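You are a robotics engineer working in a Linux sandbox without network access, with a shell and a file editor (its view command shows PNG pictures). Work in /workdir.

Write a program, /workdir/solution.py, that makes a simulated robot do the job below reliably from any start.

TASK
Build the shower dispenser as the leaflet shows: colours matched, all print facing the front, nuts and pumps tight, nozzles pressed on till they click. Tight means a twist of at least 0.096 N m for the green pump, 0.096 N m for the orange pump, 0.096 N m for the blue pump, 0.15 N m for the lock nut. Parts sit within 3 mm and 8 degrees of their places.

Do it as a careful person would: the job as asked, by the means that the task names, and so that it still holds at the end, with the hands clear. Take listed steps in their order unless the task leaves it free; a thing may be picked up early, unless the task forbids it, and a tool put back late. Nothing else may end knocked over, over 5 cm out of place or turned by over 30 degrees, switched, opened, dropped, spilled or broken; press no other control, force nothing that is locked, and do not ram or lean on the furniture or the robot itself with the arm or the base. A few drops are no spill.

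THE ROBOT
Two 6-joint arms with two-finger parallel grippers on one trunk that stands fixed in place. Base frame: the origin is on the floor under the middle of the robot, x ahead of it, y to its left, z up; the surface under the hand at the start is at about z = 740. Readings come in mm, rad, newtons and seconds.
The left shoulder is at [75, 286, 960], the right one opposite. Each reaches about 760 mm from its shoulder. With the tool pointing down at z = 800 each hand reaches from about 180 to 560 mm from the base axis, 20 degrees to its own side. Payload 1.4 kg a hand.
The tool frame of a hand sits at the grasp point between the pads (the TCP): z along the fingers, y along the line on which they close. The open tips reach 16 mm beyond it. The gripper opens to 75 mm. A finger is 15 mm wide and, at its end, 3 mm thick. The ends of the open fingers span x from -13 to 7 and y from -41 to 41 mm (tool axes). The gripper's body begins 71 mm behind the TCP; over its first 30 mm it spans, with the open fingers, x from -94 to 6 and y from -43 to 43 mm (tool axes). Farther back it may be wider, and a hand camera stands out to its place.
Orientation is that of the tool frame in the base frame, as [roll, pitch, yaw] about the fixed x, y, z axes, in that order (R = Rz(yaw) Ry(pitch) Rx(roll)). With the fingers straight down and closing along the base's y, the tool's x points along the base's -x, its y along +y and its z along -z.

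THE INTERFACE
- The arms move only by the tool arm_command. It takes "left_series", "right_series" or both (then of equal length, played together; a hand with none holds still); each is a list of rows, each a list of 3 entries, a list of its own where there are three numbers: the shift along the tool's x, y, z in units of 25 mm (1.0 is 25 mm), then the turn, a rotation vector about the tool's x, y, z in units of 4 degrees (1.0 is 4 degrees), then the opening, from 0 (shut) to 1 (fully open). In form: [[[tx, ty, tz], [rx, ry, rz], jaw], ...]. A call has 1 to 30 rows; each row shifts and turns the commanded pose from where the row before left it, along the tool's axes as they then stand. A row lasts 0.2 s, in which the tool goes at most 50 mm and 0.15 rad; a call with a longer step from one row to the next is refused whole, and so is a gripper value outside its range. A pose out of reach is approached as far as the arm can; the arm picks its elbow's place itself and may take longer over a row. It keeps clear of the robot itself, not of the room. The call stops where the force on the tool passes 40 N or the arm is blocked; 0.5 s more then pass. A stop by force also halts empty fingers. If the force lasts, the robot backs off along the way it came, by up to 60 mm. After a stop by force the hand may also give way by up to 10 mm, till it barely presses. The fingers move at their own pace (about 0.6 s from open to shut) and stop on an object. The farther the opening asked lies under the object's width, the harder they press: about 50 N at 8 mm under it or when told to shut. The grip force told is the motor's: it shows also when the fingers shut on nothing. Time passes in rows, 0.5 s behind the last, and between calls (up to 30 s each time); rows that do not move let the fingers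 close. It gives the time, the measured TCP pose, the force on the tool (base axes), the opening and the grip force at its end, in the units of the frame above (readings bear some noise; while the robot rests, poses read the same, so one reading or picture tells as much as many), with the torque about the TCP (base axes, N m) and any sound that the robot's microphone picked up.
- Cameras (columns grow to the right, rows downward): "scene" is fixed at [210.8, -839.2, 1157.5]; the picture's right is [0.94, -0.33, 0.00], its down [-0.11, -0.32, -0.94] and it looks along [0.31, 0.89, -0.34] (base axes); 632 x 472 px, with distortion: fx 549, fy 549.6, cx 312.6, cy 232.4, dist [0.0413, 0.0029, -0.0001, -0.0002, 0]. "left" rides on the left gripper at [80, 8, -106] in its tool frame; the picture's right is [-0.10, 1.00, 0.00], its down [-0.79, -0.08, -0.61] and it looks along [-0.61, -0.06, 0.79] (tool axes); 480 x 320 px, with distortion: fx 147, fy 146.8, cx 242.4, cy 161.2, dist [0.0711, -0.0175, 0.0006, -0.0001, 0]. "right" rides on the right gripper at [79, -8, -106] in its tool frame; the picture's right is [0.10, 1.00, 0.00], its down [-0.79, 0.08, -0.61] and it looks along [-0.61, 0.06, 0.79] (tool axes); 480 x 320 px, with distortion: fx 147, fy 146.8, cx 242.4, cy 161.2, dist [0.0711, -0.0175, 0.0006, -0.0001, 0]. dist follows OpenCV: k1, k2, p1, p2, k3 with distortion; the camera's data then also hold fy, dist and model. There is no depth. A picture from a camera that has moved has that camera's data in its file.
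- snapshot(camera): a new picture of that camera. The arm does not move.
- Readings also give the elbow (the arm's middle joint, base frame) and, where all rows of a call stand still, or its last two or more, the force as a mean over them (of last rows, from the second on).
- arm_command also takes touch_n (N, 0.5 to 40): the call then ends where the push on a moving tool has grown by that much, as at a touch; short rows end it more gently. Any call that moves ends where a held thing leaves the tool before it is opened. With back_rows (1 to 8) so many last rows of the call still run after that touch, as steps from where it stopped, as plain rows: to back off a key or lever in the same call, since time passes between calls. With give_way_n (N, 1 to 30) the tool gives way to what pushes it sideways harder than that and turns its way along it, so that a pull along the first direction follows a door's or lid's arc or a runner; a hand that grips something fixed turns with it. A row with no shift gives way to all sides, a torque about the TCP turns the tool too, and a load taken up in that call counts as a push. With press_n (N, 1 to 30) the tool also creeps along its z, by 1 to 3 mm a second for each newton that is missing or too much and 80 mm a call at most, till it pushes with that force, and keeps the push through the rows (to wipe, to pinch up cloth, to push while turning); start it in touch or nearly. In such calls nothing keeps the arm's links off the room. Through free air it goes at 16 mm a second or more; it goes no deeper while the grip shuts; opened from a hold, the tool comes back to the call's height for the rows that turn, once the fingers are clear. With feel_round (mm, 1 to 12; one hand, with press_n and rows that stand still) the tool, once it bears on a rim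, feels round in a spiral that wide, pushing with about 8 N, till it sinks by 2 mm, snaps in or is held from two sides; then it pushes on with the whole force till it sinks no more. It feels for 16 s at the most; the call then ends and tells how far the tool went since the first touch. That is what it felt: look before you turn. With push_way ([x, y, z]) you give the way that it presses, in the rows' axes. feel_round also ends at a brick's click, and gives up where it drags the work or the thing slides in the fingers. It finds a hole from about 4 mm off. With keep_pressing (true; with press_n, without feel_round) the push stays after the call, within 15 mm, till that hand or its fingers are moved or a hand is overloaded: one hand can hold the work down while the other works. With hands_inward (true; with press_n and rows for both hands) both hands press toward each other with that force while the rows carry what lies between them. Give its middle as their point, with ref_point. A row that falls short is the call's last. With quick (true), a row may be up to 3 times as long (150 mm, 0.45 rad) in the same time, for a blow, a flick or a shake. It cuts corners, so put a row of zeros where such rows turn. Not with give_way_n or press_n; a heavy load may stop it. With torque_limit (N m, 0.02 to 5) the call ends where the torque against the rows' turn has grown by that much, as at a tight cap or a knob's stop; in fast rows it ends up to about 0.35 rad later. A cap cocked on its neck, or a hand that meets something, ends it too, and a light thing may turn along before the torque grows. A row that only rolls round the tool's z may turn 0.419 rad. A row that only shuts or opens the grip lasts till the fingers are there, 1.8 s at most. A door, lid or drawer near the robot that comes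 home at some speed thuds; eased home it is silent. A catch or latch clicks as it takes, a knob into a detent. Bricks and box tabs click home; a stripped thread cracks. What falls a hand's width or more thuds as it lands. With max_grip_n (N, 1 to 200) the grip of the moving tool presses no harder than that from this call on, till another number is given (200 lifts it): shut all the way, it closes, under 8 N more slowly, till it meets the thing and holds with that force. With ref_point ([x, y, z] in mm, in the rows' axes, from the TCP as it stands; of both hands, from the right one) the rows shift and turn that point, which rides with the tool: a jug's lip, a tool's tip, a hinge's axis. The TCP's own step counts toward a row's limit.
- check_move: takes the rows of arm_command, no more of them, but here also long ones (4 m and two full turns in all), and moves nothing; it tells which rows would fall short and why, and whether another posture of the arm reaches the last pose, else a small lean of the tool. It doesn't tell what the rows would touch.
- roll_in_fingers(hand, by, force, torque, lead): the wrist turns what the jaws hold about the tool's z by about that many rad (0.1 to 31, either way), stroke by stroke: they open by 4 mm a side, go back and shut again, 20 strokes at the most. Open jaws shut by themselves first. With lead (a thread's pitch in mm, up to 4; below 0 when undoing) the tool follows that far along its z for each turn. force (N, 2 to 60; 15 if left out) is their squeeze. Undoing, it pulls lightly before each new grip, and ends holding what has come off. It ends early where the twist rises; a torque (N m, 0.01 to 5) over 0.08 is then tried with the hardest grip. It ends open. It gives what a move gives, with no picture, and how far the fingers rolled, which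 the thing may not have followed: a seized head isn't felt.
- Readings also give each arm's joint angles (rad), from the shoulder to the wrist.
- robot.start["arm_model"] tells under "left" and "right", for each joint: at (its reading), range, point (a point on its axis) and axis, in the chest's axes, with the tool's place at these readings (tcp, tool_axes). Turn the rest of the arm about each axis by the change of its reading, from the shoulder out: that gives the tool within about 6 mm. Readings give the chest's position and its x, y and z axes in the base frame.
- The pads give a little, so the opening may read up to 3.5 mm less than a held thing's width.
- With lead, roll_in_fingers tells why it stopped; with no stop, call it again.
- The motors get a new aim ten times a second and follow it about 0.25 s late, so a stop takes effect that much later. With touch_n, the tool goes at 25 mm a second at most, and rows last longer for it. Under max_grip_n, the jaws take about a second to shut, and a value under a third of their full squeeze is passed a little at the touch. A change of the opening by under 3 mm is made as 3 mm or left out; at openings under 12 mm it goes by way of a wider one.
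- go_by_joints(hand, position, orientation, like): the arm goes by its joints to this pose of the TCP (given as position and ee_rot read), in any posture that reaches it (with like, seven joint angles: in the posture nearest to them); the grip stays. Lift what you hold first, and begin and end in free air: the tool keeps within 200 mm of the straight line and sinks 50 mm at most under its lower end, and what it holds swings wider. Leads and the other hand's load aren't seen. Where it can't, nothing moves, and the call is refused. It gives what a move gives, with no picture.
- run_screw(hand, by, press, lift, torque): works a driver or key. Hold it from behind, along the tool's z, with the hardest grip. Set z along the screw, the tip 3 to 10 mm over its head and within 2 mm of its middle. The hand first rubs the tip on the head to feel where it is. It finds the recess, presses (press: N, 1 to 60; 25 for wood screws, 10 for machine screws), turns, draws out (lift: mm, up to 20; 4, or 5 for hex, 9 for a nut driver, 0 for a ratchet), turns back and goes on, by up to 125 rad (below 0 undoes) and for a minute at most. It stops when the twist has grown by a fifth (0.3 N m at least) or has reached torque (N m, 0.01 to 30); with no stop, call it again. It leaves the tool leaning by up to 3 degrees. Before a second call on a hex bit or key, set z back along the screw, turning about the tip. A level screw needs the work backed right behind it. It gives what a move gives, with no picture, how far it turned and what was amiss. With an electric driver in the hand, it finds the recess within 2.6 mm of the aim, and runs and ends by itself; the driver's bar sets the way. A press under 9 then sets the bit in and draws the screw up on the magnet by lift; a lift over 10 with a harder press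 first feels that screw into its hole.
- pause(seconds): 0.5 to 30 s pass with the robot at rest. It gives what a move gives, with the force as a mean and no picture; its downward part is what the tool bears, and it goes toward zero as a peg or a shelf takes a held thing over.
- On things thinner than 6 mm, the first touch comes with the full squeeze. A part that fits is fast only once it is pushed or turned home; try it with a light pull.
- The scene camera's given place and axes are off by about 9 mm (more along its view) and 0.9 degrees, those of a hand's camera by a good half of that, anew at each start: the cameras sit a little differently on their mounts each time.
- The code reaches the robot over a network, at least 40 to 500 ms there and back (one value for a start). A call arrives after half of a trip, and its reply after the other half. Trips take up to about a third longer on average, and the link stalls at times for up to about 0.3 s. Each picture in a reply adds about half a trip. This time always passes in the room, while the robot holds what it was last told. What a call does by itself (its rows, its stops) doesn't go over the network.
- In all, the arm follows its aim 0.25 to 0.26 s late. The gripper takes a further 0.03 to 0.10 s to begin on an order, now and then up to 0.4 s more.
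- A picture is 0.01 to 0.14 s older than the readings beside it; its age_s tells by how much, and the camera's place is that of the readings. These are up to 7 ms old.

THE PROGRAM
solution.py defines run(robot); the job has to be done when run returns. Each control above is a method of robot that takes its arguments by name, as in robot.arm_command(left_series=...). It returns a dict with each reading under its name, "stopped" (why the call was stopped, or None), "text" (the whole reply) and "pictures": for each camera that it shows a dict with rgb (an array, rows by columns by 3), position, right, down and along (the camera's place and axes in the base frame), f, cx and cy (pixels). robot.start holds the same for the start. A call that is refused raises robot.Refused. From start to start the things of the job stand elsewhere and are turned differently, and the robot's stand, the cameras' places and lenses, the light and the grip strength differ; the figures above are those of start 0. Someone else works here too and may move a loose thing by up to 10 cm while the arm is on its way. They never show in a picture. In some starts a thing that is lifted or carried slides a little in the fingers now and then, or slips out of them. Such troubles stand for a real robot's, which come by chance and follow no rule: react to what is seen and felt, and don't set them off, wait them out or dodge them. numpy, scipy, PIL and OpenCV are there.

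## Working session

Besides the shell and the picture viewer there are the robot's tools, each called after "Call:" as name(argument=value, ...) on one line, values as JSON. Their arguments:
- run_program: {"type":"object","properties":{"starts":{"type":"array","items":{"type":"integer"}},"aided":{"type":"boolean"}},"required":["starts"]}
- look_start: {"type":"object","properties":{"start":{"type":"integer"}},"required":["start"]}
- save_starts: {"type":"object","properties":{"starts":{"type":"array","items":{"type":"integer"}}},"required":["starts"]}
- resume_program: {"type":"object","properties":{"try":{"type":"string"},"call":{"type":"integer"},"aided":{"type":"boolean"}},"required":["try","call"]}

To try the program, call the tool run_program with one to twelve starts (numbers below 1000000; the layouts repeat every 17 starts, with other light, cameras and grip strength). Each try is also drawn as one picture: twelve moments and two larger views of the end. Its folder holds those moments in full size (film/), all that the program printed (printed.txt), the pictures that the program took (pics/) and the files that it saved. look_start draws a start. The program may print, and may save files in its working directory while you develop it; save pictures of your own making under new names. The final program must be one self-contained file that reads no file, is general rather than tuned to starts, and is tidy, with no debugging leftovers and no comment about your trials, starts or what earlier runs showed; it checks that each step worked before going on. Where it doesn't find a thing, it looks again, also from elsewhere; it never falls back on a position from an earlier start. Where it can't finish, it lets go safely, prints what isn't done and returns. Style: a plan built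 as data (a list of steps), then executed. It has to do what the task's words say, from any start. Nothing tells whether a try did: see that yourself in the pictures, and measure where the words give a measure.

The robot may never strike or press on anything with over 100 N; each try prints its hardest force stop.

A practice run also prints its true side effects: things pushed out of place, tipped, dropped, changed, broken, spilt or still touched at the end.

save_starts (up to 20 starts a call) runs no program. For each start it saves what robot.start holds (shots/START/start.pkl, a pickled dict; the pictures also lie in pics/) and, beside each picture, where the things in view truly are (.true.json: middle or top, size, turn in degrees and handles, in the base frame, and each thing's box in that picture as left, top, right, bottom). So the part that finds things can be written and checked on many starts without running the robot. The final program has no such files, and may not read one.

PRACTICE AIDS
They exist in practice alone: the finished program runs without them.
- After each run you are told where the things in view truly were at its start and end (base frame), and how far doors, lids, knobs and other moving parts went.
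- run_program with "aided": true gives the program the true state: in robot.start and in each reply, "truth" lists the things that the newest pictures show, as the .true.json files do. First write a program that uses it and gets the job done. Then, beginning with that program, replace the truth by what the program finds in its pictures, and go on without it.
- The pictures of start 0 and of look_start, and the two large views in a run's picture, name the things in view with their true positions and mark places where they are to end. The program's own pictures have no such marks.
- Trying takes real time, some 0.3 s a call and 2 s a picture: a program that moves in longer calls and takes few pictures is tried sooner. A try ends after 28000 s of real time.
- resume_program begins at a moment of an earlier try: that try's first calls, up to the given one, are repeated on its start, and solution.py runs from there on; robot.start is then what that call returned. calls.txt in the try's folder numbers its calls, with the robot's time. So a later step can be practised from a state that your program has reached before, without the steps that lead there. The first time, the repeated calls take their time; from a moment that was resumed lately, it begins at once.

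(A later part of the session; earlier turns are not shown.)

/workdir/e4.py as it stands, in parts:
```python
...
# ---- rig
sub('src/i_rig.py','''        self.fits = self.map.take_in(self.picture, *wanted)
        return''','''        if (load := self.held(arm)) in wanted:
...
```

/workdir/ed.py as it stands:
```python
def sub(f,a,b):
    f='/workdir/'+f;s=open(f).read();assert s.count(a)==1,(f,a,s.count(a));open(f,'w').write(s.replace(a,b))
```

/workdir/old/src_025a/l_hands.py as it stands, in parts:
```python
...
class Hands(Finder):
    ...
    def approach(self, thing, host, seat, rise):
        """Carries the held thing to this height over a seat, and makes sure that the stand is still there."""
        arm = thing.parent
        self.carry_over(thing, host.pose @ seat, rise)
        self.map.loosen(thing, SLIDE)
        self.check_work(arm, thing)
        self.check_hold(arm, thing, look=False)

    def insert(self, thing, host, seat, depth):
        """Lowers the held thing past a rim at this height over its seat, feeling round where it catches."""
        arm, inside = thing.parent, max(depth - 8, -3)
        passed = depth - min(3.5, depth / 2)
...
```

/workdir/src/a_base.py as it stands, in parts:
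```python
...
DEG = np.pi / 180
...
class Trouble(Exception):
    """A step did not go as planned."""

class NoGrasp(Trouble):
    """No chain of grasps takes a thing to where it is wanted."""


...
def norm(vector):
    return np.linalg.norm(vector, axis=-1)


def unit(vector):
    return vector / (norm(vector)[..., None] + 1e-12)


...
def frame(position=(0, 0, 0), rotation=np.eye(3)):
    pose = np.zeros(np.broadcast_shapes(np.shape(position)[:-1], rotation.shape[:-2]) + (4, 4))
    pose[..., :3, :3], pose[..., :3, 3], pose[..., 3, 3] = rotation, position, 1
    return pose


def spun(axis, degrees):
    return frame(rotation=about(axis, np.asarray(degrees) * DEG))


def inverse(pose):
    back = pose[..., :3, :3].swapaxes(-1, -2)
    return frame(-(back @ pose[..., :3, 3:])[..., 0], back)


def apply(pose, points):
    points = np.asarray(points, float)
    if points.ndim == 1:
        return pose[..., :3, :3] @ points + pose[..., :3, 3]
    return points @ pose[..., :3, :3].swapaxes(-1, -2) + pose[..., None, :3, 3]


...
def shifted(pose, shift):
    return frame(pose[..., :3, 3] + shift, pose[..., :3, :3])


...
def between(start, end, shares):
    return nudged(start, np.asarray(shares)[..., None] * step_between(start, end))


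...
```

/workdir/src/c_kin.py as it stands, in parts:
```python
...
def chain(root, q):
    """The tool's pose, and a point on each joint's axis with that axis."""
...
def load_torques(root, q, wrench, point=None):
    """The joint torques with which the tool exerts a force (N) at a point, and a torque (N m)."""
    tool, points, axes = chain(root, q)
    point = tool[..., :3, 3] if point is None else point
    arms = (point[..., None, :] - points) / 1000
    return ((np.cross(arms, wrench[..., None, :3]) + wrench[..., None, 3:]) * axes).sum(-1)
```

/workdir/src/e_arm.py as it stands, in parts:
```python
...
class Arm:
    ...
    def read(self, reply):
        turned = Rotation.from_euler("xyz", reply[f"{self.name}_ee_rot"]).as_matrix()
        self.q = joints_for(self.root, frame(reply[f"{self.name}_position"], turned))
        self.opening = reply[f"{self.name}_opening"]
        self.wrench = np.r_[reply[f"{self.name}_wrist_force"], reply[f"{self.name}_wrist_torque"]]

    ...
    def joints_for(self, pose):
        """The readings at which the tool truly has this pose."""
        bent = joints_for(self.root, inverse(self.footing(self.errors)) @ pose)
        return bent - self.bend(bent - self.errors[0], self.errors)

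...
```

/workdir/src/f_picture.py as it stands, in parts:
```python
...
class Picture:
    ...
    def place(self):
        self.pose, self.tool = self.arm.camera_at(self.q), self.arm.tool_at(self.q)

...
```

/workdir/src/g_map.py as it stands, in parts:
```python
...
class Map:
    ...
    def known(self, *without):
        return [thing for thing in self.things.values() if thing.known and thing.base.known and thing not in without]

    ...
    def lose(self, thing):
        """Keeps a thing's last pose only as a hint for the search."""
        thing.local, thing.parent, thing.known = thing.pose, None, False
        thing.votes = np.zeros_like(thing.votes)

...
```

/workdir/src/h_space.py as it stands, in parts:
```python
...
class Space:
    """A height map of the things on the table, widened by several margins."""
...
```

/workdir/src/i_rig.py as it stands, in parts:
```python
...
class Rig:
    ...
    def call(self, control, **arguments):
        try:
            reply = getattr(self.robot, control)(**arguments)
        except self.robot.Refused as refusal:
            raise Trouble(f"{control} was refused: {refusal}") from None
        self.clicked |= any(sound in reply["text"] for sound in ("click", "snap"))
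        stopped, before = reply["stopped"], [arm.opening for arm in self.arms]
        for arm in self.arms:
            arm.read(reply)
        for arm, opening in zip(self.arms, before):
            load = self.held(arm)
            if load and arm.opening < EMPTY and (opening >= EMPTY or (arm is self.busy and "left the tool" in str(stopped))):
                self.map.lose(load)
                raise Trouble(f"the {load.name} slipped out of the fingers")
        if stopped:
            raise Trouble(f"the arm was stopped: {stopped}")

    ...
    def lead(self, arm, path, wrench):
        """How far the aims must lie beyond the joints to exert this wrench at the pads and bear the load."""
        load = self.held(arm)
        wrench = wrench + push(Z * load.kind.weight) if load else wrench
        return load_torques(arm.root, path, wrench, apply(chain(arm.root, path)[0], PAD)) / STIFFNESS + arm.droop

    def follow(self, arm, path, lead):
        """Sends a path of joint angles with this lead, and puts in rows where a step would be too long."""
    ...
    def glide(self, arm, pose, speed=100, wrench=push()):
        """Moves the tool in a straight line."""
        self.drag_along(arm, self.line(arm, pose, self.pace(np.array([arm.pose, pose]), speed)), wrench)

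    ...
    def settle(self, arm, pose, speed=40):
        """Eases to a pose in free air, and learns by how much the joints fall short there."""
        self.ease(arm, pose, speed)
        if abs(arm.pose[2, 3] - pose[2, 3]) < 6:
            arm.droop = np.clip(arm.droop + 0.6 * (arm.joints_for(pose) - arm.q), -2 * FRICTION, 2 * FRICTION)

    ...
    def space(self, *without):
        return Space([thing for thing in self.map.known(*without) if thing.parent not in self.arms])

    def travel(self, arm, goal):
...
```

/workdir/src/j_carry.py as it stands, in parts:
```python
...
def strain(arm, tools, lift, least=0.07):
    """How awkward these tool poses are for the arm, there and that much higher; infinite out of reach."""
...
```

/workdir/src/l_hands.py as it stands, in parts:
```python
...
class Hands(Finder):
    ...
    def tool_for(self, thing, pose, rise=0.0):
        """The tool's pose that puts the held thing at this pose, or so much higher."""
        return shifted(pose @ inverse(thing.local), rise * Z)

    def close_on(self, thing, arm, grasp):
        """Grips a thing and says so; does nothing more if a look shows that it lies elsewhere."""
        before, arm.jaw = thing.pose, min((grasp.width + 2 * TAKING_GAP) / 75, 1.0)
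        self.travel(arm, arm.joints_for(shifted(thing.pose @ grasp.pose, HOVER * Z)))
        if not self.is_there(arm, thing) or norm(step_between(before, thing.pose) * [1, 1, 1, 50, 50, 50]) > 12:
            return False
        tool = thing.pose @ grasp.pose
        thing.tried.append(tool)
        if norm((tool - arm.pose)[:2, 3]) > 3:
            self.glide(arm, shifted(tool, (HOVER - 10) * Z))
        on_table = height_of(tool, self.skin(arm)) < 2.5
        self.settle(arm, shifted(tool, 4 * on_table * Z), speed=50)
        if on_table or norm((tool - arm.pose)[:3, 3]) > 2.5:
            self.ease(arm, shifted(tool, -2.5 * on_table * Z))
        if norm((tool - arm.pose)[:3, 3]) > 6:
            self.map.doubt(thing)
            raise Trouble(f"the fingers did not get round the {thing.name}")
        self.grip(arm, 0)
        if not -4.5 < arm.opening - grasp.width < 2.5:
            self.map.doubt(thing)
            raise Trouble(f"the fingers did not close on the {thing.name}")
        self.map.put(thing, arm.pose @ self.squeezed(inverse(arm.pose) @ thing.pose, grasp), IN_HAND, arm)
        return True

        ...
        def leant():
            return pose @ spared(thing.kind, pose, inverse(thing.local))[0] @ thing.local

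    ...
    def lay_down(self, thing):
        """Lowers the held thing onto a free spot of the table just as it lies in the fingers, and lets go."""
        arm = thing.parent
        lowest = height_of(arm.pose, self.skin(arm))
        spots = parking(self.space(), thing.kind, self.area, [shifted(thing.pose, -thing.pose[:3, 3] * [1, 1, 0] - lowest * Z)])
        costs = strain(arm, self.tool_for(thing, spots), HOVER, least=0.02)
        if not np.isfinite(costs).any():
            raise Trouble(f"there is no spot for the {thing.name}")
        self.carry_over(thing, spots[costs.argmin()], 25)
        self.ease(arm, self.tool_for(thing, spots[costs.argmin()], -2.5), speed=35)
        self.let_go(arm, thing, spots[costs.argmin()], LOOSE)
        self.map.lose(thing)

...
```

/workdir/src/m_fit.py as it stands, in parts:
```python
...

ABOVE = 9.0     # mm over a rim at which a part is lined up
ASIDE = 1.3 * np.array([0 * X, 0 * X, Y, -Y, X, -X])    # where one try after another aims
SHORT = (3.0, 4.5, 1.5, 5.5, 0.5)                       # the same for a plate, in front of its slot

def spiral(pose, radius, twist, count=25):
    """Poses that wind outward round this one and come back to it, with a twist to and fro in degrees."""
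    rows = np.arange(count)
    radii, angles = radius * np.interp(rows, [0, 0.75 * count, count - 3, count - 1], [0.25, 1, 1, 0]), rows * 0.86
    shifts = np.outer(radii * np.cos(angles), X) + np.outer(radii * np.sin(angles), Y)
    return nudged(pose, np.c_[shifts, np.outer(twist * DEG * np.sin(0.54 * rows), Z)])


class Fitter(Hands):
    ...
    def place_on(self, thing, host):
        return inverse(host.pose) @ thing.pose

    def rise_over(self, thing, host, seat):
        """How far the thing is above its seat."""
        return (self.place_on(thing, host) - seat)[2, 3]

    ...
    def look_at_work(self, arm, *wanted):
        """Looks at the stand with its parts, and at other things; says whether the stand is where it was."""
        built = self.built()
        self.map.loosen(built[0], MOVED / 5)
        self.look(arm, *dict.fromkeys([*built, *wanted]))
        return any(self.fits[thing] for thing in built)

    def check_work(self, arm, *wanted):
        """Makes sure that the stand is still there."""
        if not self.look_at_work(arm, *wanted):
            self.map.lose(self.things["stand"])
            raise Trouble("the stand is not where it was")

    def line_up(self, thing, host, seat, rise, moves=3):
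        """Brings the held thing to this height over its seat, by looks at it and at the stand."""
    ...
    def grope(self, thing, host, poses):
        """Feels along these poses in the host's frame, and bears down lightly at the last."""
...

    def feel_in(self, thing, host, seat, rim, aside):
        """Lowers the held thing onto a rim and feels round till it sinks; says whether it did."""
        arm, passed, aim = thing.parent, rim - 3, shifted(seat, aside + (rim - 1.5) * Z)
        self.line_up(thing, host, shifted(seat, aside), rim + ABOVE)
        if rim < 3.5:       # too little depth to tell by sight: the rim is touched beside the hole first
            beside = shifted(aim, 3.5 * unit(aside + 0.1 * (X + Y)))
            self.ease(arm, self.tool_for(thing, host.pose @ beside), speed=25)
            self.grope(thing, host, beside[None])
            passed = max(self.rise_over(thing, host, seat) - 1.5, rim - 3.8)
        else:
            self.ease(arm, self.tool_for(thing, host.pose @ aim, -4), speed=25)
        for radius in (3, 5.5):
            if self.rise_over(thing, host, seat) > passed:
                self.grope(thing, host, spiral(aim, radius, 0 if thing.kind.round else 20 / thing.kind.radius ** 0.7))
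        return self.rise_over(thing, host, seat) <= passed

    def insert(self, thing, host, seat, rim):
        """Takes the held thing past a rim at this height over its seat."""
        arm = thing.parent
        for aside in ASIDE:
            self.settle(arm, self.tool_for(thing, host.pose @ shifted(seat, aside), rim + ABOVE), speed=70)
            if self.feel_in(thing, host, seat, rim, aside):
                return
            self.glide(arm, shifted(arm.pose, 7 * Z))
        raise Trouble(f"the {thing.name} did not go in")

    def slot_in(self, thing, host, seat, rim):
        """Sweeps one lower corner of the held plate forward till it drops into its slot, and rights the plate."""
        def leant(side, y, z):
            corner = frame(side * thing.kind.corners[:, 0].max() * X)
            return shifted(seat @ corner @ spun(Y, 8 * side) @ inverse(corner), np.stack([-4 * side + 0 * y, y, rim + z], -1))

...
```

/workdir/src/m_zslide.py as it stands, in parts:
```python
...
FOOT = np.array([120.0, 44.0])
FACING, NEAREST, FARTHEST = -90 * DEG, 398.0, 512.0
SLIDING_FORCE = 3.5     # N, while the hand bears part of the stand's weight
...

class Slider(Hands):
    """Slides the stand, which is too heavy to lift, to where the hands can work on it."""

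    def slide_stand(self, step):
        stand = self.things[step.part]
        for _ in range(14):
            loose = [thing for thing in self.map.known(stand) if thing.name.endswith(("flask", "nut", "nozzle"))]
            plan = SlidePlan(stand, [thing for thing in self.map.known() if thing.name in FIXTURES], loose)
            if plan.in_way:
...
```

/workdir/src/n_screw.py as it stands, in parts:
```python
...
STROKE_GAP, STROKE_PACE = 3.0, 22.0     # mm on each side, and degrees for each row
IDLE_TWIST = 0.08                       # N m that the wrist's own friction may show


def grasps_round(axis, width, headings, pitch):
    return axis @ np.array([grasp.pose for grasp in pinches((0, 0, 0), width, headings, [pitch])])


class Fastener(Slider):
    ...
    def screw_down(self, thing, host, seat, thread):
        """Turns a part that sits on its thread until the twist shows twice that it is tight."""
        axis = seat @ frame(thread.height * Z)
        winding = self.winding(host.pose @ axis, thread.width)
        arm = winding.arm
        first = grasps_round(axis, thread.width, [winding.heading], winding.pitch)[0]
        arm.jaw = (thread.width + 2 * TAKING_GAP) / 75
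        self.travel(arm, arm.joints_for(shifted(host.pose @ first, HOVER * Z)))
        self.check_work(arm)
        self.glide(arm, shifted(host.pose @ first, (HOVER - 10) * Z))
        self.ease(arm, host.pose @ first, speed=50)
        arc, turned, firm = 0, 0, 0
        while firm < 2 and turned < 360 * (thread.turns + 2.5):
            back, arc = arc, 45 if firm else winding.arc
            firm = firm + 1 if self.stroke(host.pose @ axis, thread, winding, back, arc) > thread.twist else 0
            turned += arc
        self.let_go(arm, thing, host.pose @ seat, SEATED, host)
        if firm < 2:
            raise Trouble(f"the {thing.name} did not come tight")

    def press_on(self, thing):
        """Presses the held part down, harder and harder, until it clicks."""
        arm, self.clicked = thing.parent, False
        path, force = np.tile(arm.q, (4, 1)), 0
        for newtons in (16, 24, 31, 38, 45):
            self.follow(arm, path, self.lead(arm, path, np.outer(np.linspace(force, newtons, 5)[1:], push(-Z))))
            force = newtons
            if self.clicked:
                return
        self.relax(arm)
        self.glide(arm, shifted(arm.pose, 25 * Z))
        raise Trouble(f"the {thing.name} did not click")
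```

```bash
cd /workdir; mv src/m_zslide.py src/n_slide.py; mv src/n_screw.py src/o_screw.py; mv src/o_job.py src/p_job.py; cat > e6.py <<'EOF'
from ed import sub
s=open('/workdir/src/l_hands.py').read().replace('self.map.doubt(','self.map.lose(');open('/workdir/src/l_hands.py','w').write(s)
sub('src/i_rig.py','''        return Space([thing for thing in self.map.known(*without) if thing.parent not in self.arms])
''','''        """What the hands must keep clear of; a lost stand counts at its last place."""
        return Space([thing for thing in self.things.values()
                      if (thing.known or thing.name == "stand") and thing not in without and thing.parent not in self.arms])
''')
f='src/m_fit.py'
sub(f,'ABOVE = 9.0 ','ABOVE = 10.0')
sub(f,'''def spiral(pose, radius, twist, count=25):
    """Poses that wind outward round this one and come back to it, with a twist to and fro in degrees."""''','''def spiral(pose, radius, count=25):
    """Poses that wind outward round this one and come back to it, with a slight twist to and fro."""''')
sub(f,'np.outer(twist * DEG * np.sin','np.outer(radius / 4 * DEG * np.sin')
sub(f,'''spiral(aim, radius, 0 if thing.kind.round else 20 / thing.kind.radius ** 0.7))
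        return self.rise_over(thing, host, seat) <= passed
''','''spiral(aim, radius))
        if self.rise_over(thing, host, seat) > passed:
            return False
        self.look_at_work(arm, thing)
        return self.rise_over(thing, host, seat) < rim + 0.5
''')
s=open('/workdir/'+f).read();a=s.index('        def leant(side');b=s.index('        raise Trouble(f"the {thing.name} did not go in")\n\n    def push_home')
s=s[:a]+'''        arm, sides, rows = thing.parent, np.array([1, -1]), np.arange(17)
        corners = frame(np.outer(sides, X) * thing.kind.corners[:, 0].max())
        choices = shifted(seat @ corners @ spun(Y, 8 * sides) @ inverse(corners), rim * Z - 4 * np.outer(sides, X))
        choice = strain(arm, self.tool_for(thing, host.pose @ choices), HOVER, least=0).argmin()
        for short in SHORT:
            start = shifted(choices[choice], -short * Y)
            self.settle(arm, self.tool_for(thing, host.pose @ start, 7), speed=70)
            self.line_up(thing, host, start, 7, moves=2)
            sweep = np.outer(np.interp(rows, [4, 13], [0, 5]), Y) + np.outer(np.interp(rows, [0, 4, 13, 16], [5, -2.5, -4, -6]), Z)
            self.grope(thing, host, shifted(start, sweep))
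            _, y, z = (self.place_on(thing, host) - choices[choice])[:3, 3]
            if z < -3.5 and abs(y) < 4.5:
                upright = shifted(seat, [3 * sides[choice], y, rim - 5])
                return self.grope(thing, host, between(self.place_on(thing, host), upright, np.linspace(0.1, 1, 8)))
            self.glide(arm, shifted(arm.pose, (4 - z) * Z))
'''+s[b:];open('/workdir/'+f,'w').write(s)
sub('src/n_slide.py','class Slider(Hands)','class Slider(Fitter)')
sub('src/n_slide.py','398.0, 512.0','398.0, 485.0')
f='src/o_screw.py'
sub(f,'''def grasps_round(''','''def pressing(arm, q):
    """The push of one newton downward, leant a little to spare the wrist; and the mm that the arm gives to it."""
    tools, points, _ = chain(arm.root, q)
    pads = apply(tools, PAD)
    lean = unit(pads - points[..., 3, :]) * [1, 1, 0]
    force = lean / np.maximum(norm(lean) / 0.17, 1)[..., None] - Z
    wrench = np.concatenate([force, 0 * force], -1)
    bent = chain(arm.root, q + load_torques(arm.root, q, wrench, pads) / STIFFNESS)[0]
    return wrench, norm((bent - tools)[..., :3, 3])


def pressing_cost(arm, tools):
    """The softer the arm is in a grasp, the less hard it can press."""
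    return 5 * np.maximum(pressing(arm, arm.joints_for(tools))[1] - 2.8, 0)


def grasps_round(''')
sub(f,'''IDLE_TWIST = 0.08                       # N m that the wrist's own friction may show
''','''IDLE_TWIST = 0.08                       # N m that the wrist's own friction may show
GIVE = 112.0                            # mm by which the aim may lie beyond the tool
''')
sub(f,'''        self.check_work(arm)
''','''        self.check_work(arm, thing)
        if self.fits[thing] == 0 and not thing.doubted:
            thing.doubted = True
            self.map.lose(thing)
            raise Trouble(f"the {thing.name} is not seen on its thread")
''')
s=open('/workdir/'+f).read();a=s.index('    def press_on')
s=s[:a]+'''    def press_on(self, thing):
        """Presses the held part down, harder and harder, until it clicks; says whether that was heard."""
        arm, self.clicked = thing.parent, False
        path, force = np.tile(arm.q, (4, 1)), 0
        wrench, softness = pressing(arm, arm.q)
        with contextlib.suppress(Stopped):
            for newtons in np.unique(np.minimum([14, 20, 26, 33, 40], GIVE / softness)):
                if not self.clicked:
                    self.follow(arm, path, self.lead(arm, path, np.outer(np.linspace(force, newtons, 5)[1:], wrench)))
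                    force = newtons
        return self.clicked
'''
open('/workdir/'+f,'w').write(s)
sub('src/a_base.py','''class NoGrasp''','''class Stopped(Trouble):
    """The robot ended a move early."""


class NoGrasp''')
sub('src/i_rig.py','raise Trouble(f"the arm was stopped','raise Stopped(f"the arm was stopped')
EOF
PYTHONPATH=. python3 e6.py; grep -h "!!" runs/02[234]*/log.txt | sed 's/^[^ ]* //; s/row [0-9]*/row N/g; s/stops so far: [0-9]*//' | cut -c1-230 | sort | uniq -c | sort -rn | head -20
```

```text
     29 !! arm_command None ['']
     10 !! arm_command None ['heard: thud']
      8 !! go_by_joints None ['']
      5 !! arm_command stopped in row N (right hand): the arm was blocked; the commanded pose is now the measured one ['', 'stopped in row N (right hand): the arm was blocked; the commanded pose is now the measured one']
      3 !! arm_command stopped in row N (left hand): the held thing left the tool; the commanded pose is now the measured one ['stopped in row N (left hand): the held thing left the tool; the commanded pose is now the measured one']
      3 !! arm_command None ['heard: snap']
      2 !! arm_command stopped in row N (right hand): the arm was blocked (hand on something outside); the commanded pose is now the measured one ['', 'stopped in row N (right hand): the arm was blocked (hand on something outside); the co
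      2 !! arm_command None ['the right tool went since the first touch: [0.1, 0.2, -0.5]']
      2 !! arm_command None ['the right tool went since the first touch: [0.0, 0.3, -0.6]']
      1 !! arm_command stopped in row N (right hand): the held thing left the tool; the commanded pose is now the measured one ['stopped in row N (right hand): the held thing left the tool; the commanded pose is now the measured one']
      1 !! arm_command stopped in row N (right hand): the arm was blocked; the commanded pose is now the measured one ['heard: snap', '', 'stopped in row N (right hand): the arm was blocked; the commanded pose is now the measured one']
      1 !! arm_command stopped in row N (right hand): it sank and bears again, or is held from two sides; the commanded pose is now the measured one ['the right tool went since the first touch: [3.7, 3.3, -8.6]', 'stopped in row N (right 
      1 !! arm_command stopped in row N (left hand): the held thing left the tool; the commanded pose is now the measured one ['heard: thud', 'stopped in row N (left hand): the held thing left the tool; the commanded pose is now the measu
      1 !! arm_command None ['the right tool went since the first touch: [0.4, 0.9, -1.5]']
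      1 !! arm_command None ['the right tool went since the first touch: [0.4, 0.9, -0.1]']
      1 !! arm_command None ['the right tool went since the first touch: [0.1, 0.2, 0.0]']
      1 !! arm_command None ['the right tool went since the first touch: [0.0, 0.3, -0.8]']
      1 !! arm_command None ['the right tool went since the first touch: [0.0, 0.2, -0.4]']
      1 !! arm_command None ['the right tool went since the first touch: [0.0, 0.2, -0.3]']
      1 !! arm_command None ['the right tool went since the first touch: [-7.0, 12.0, -0.2]']
```

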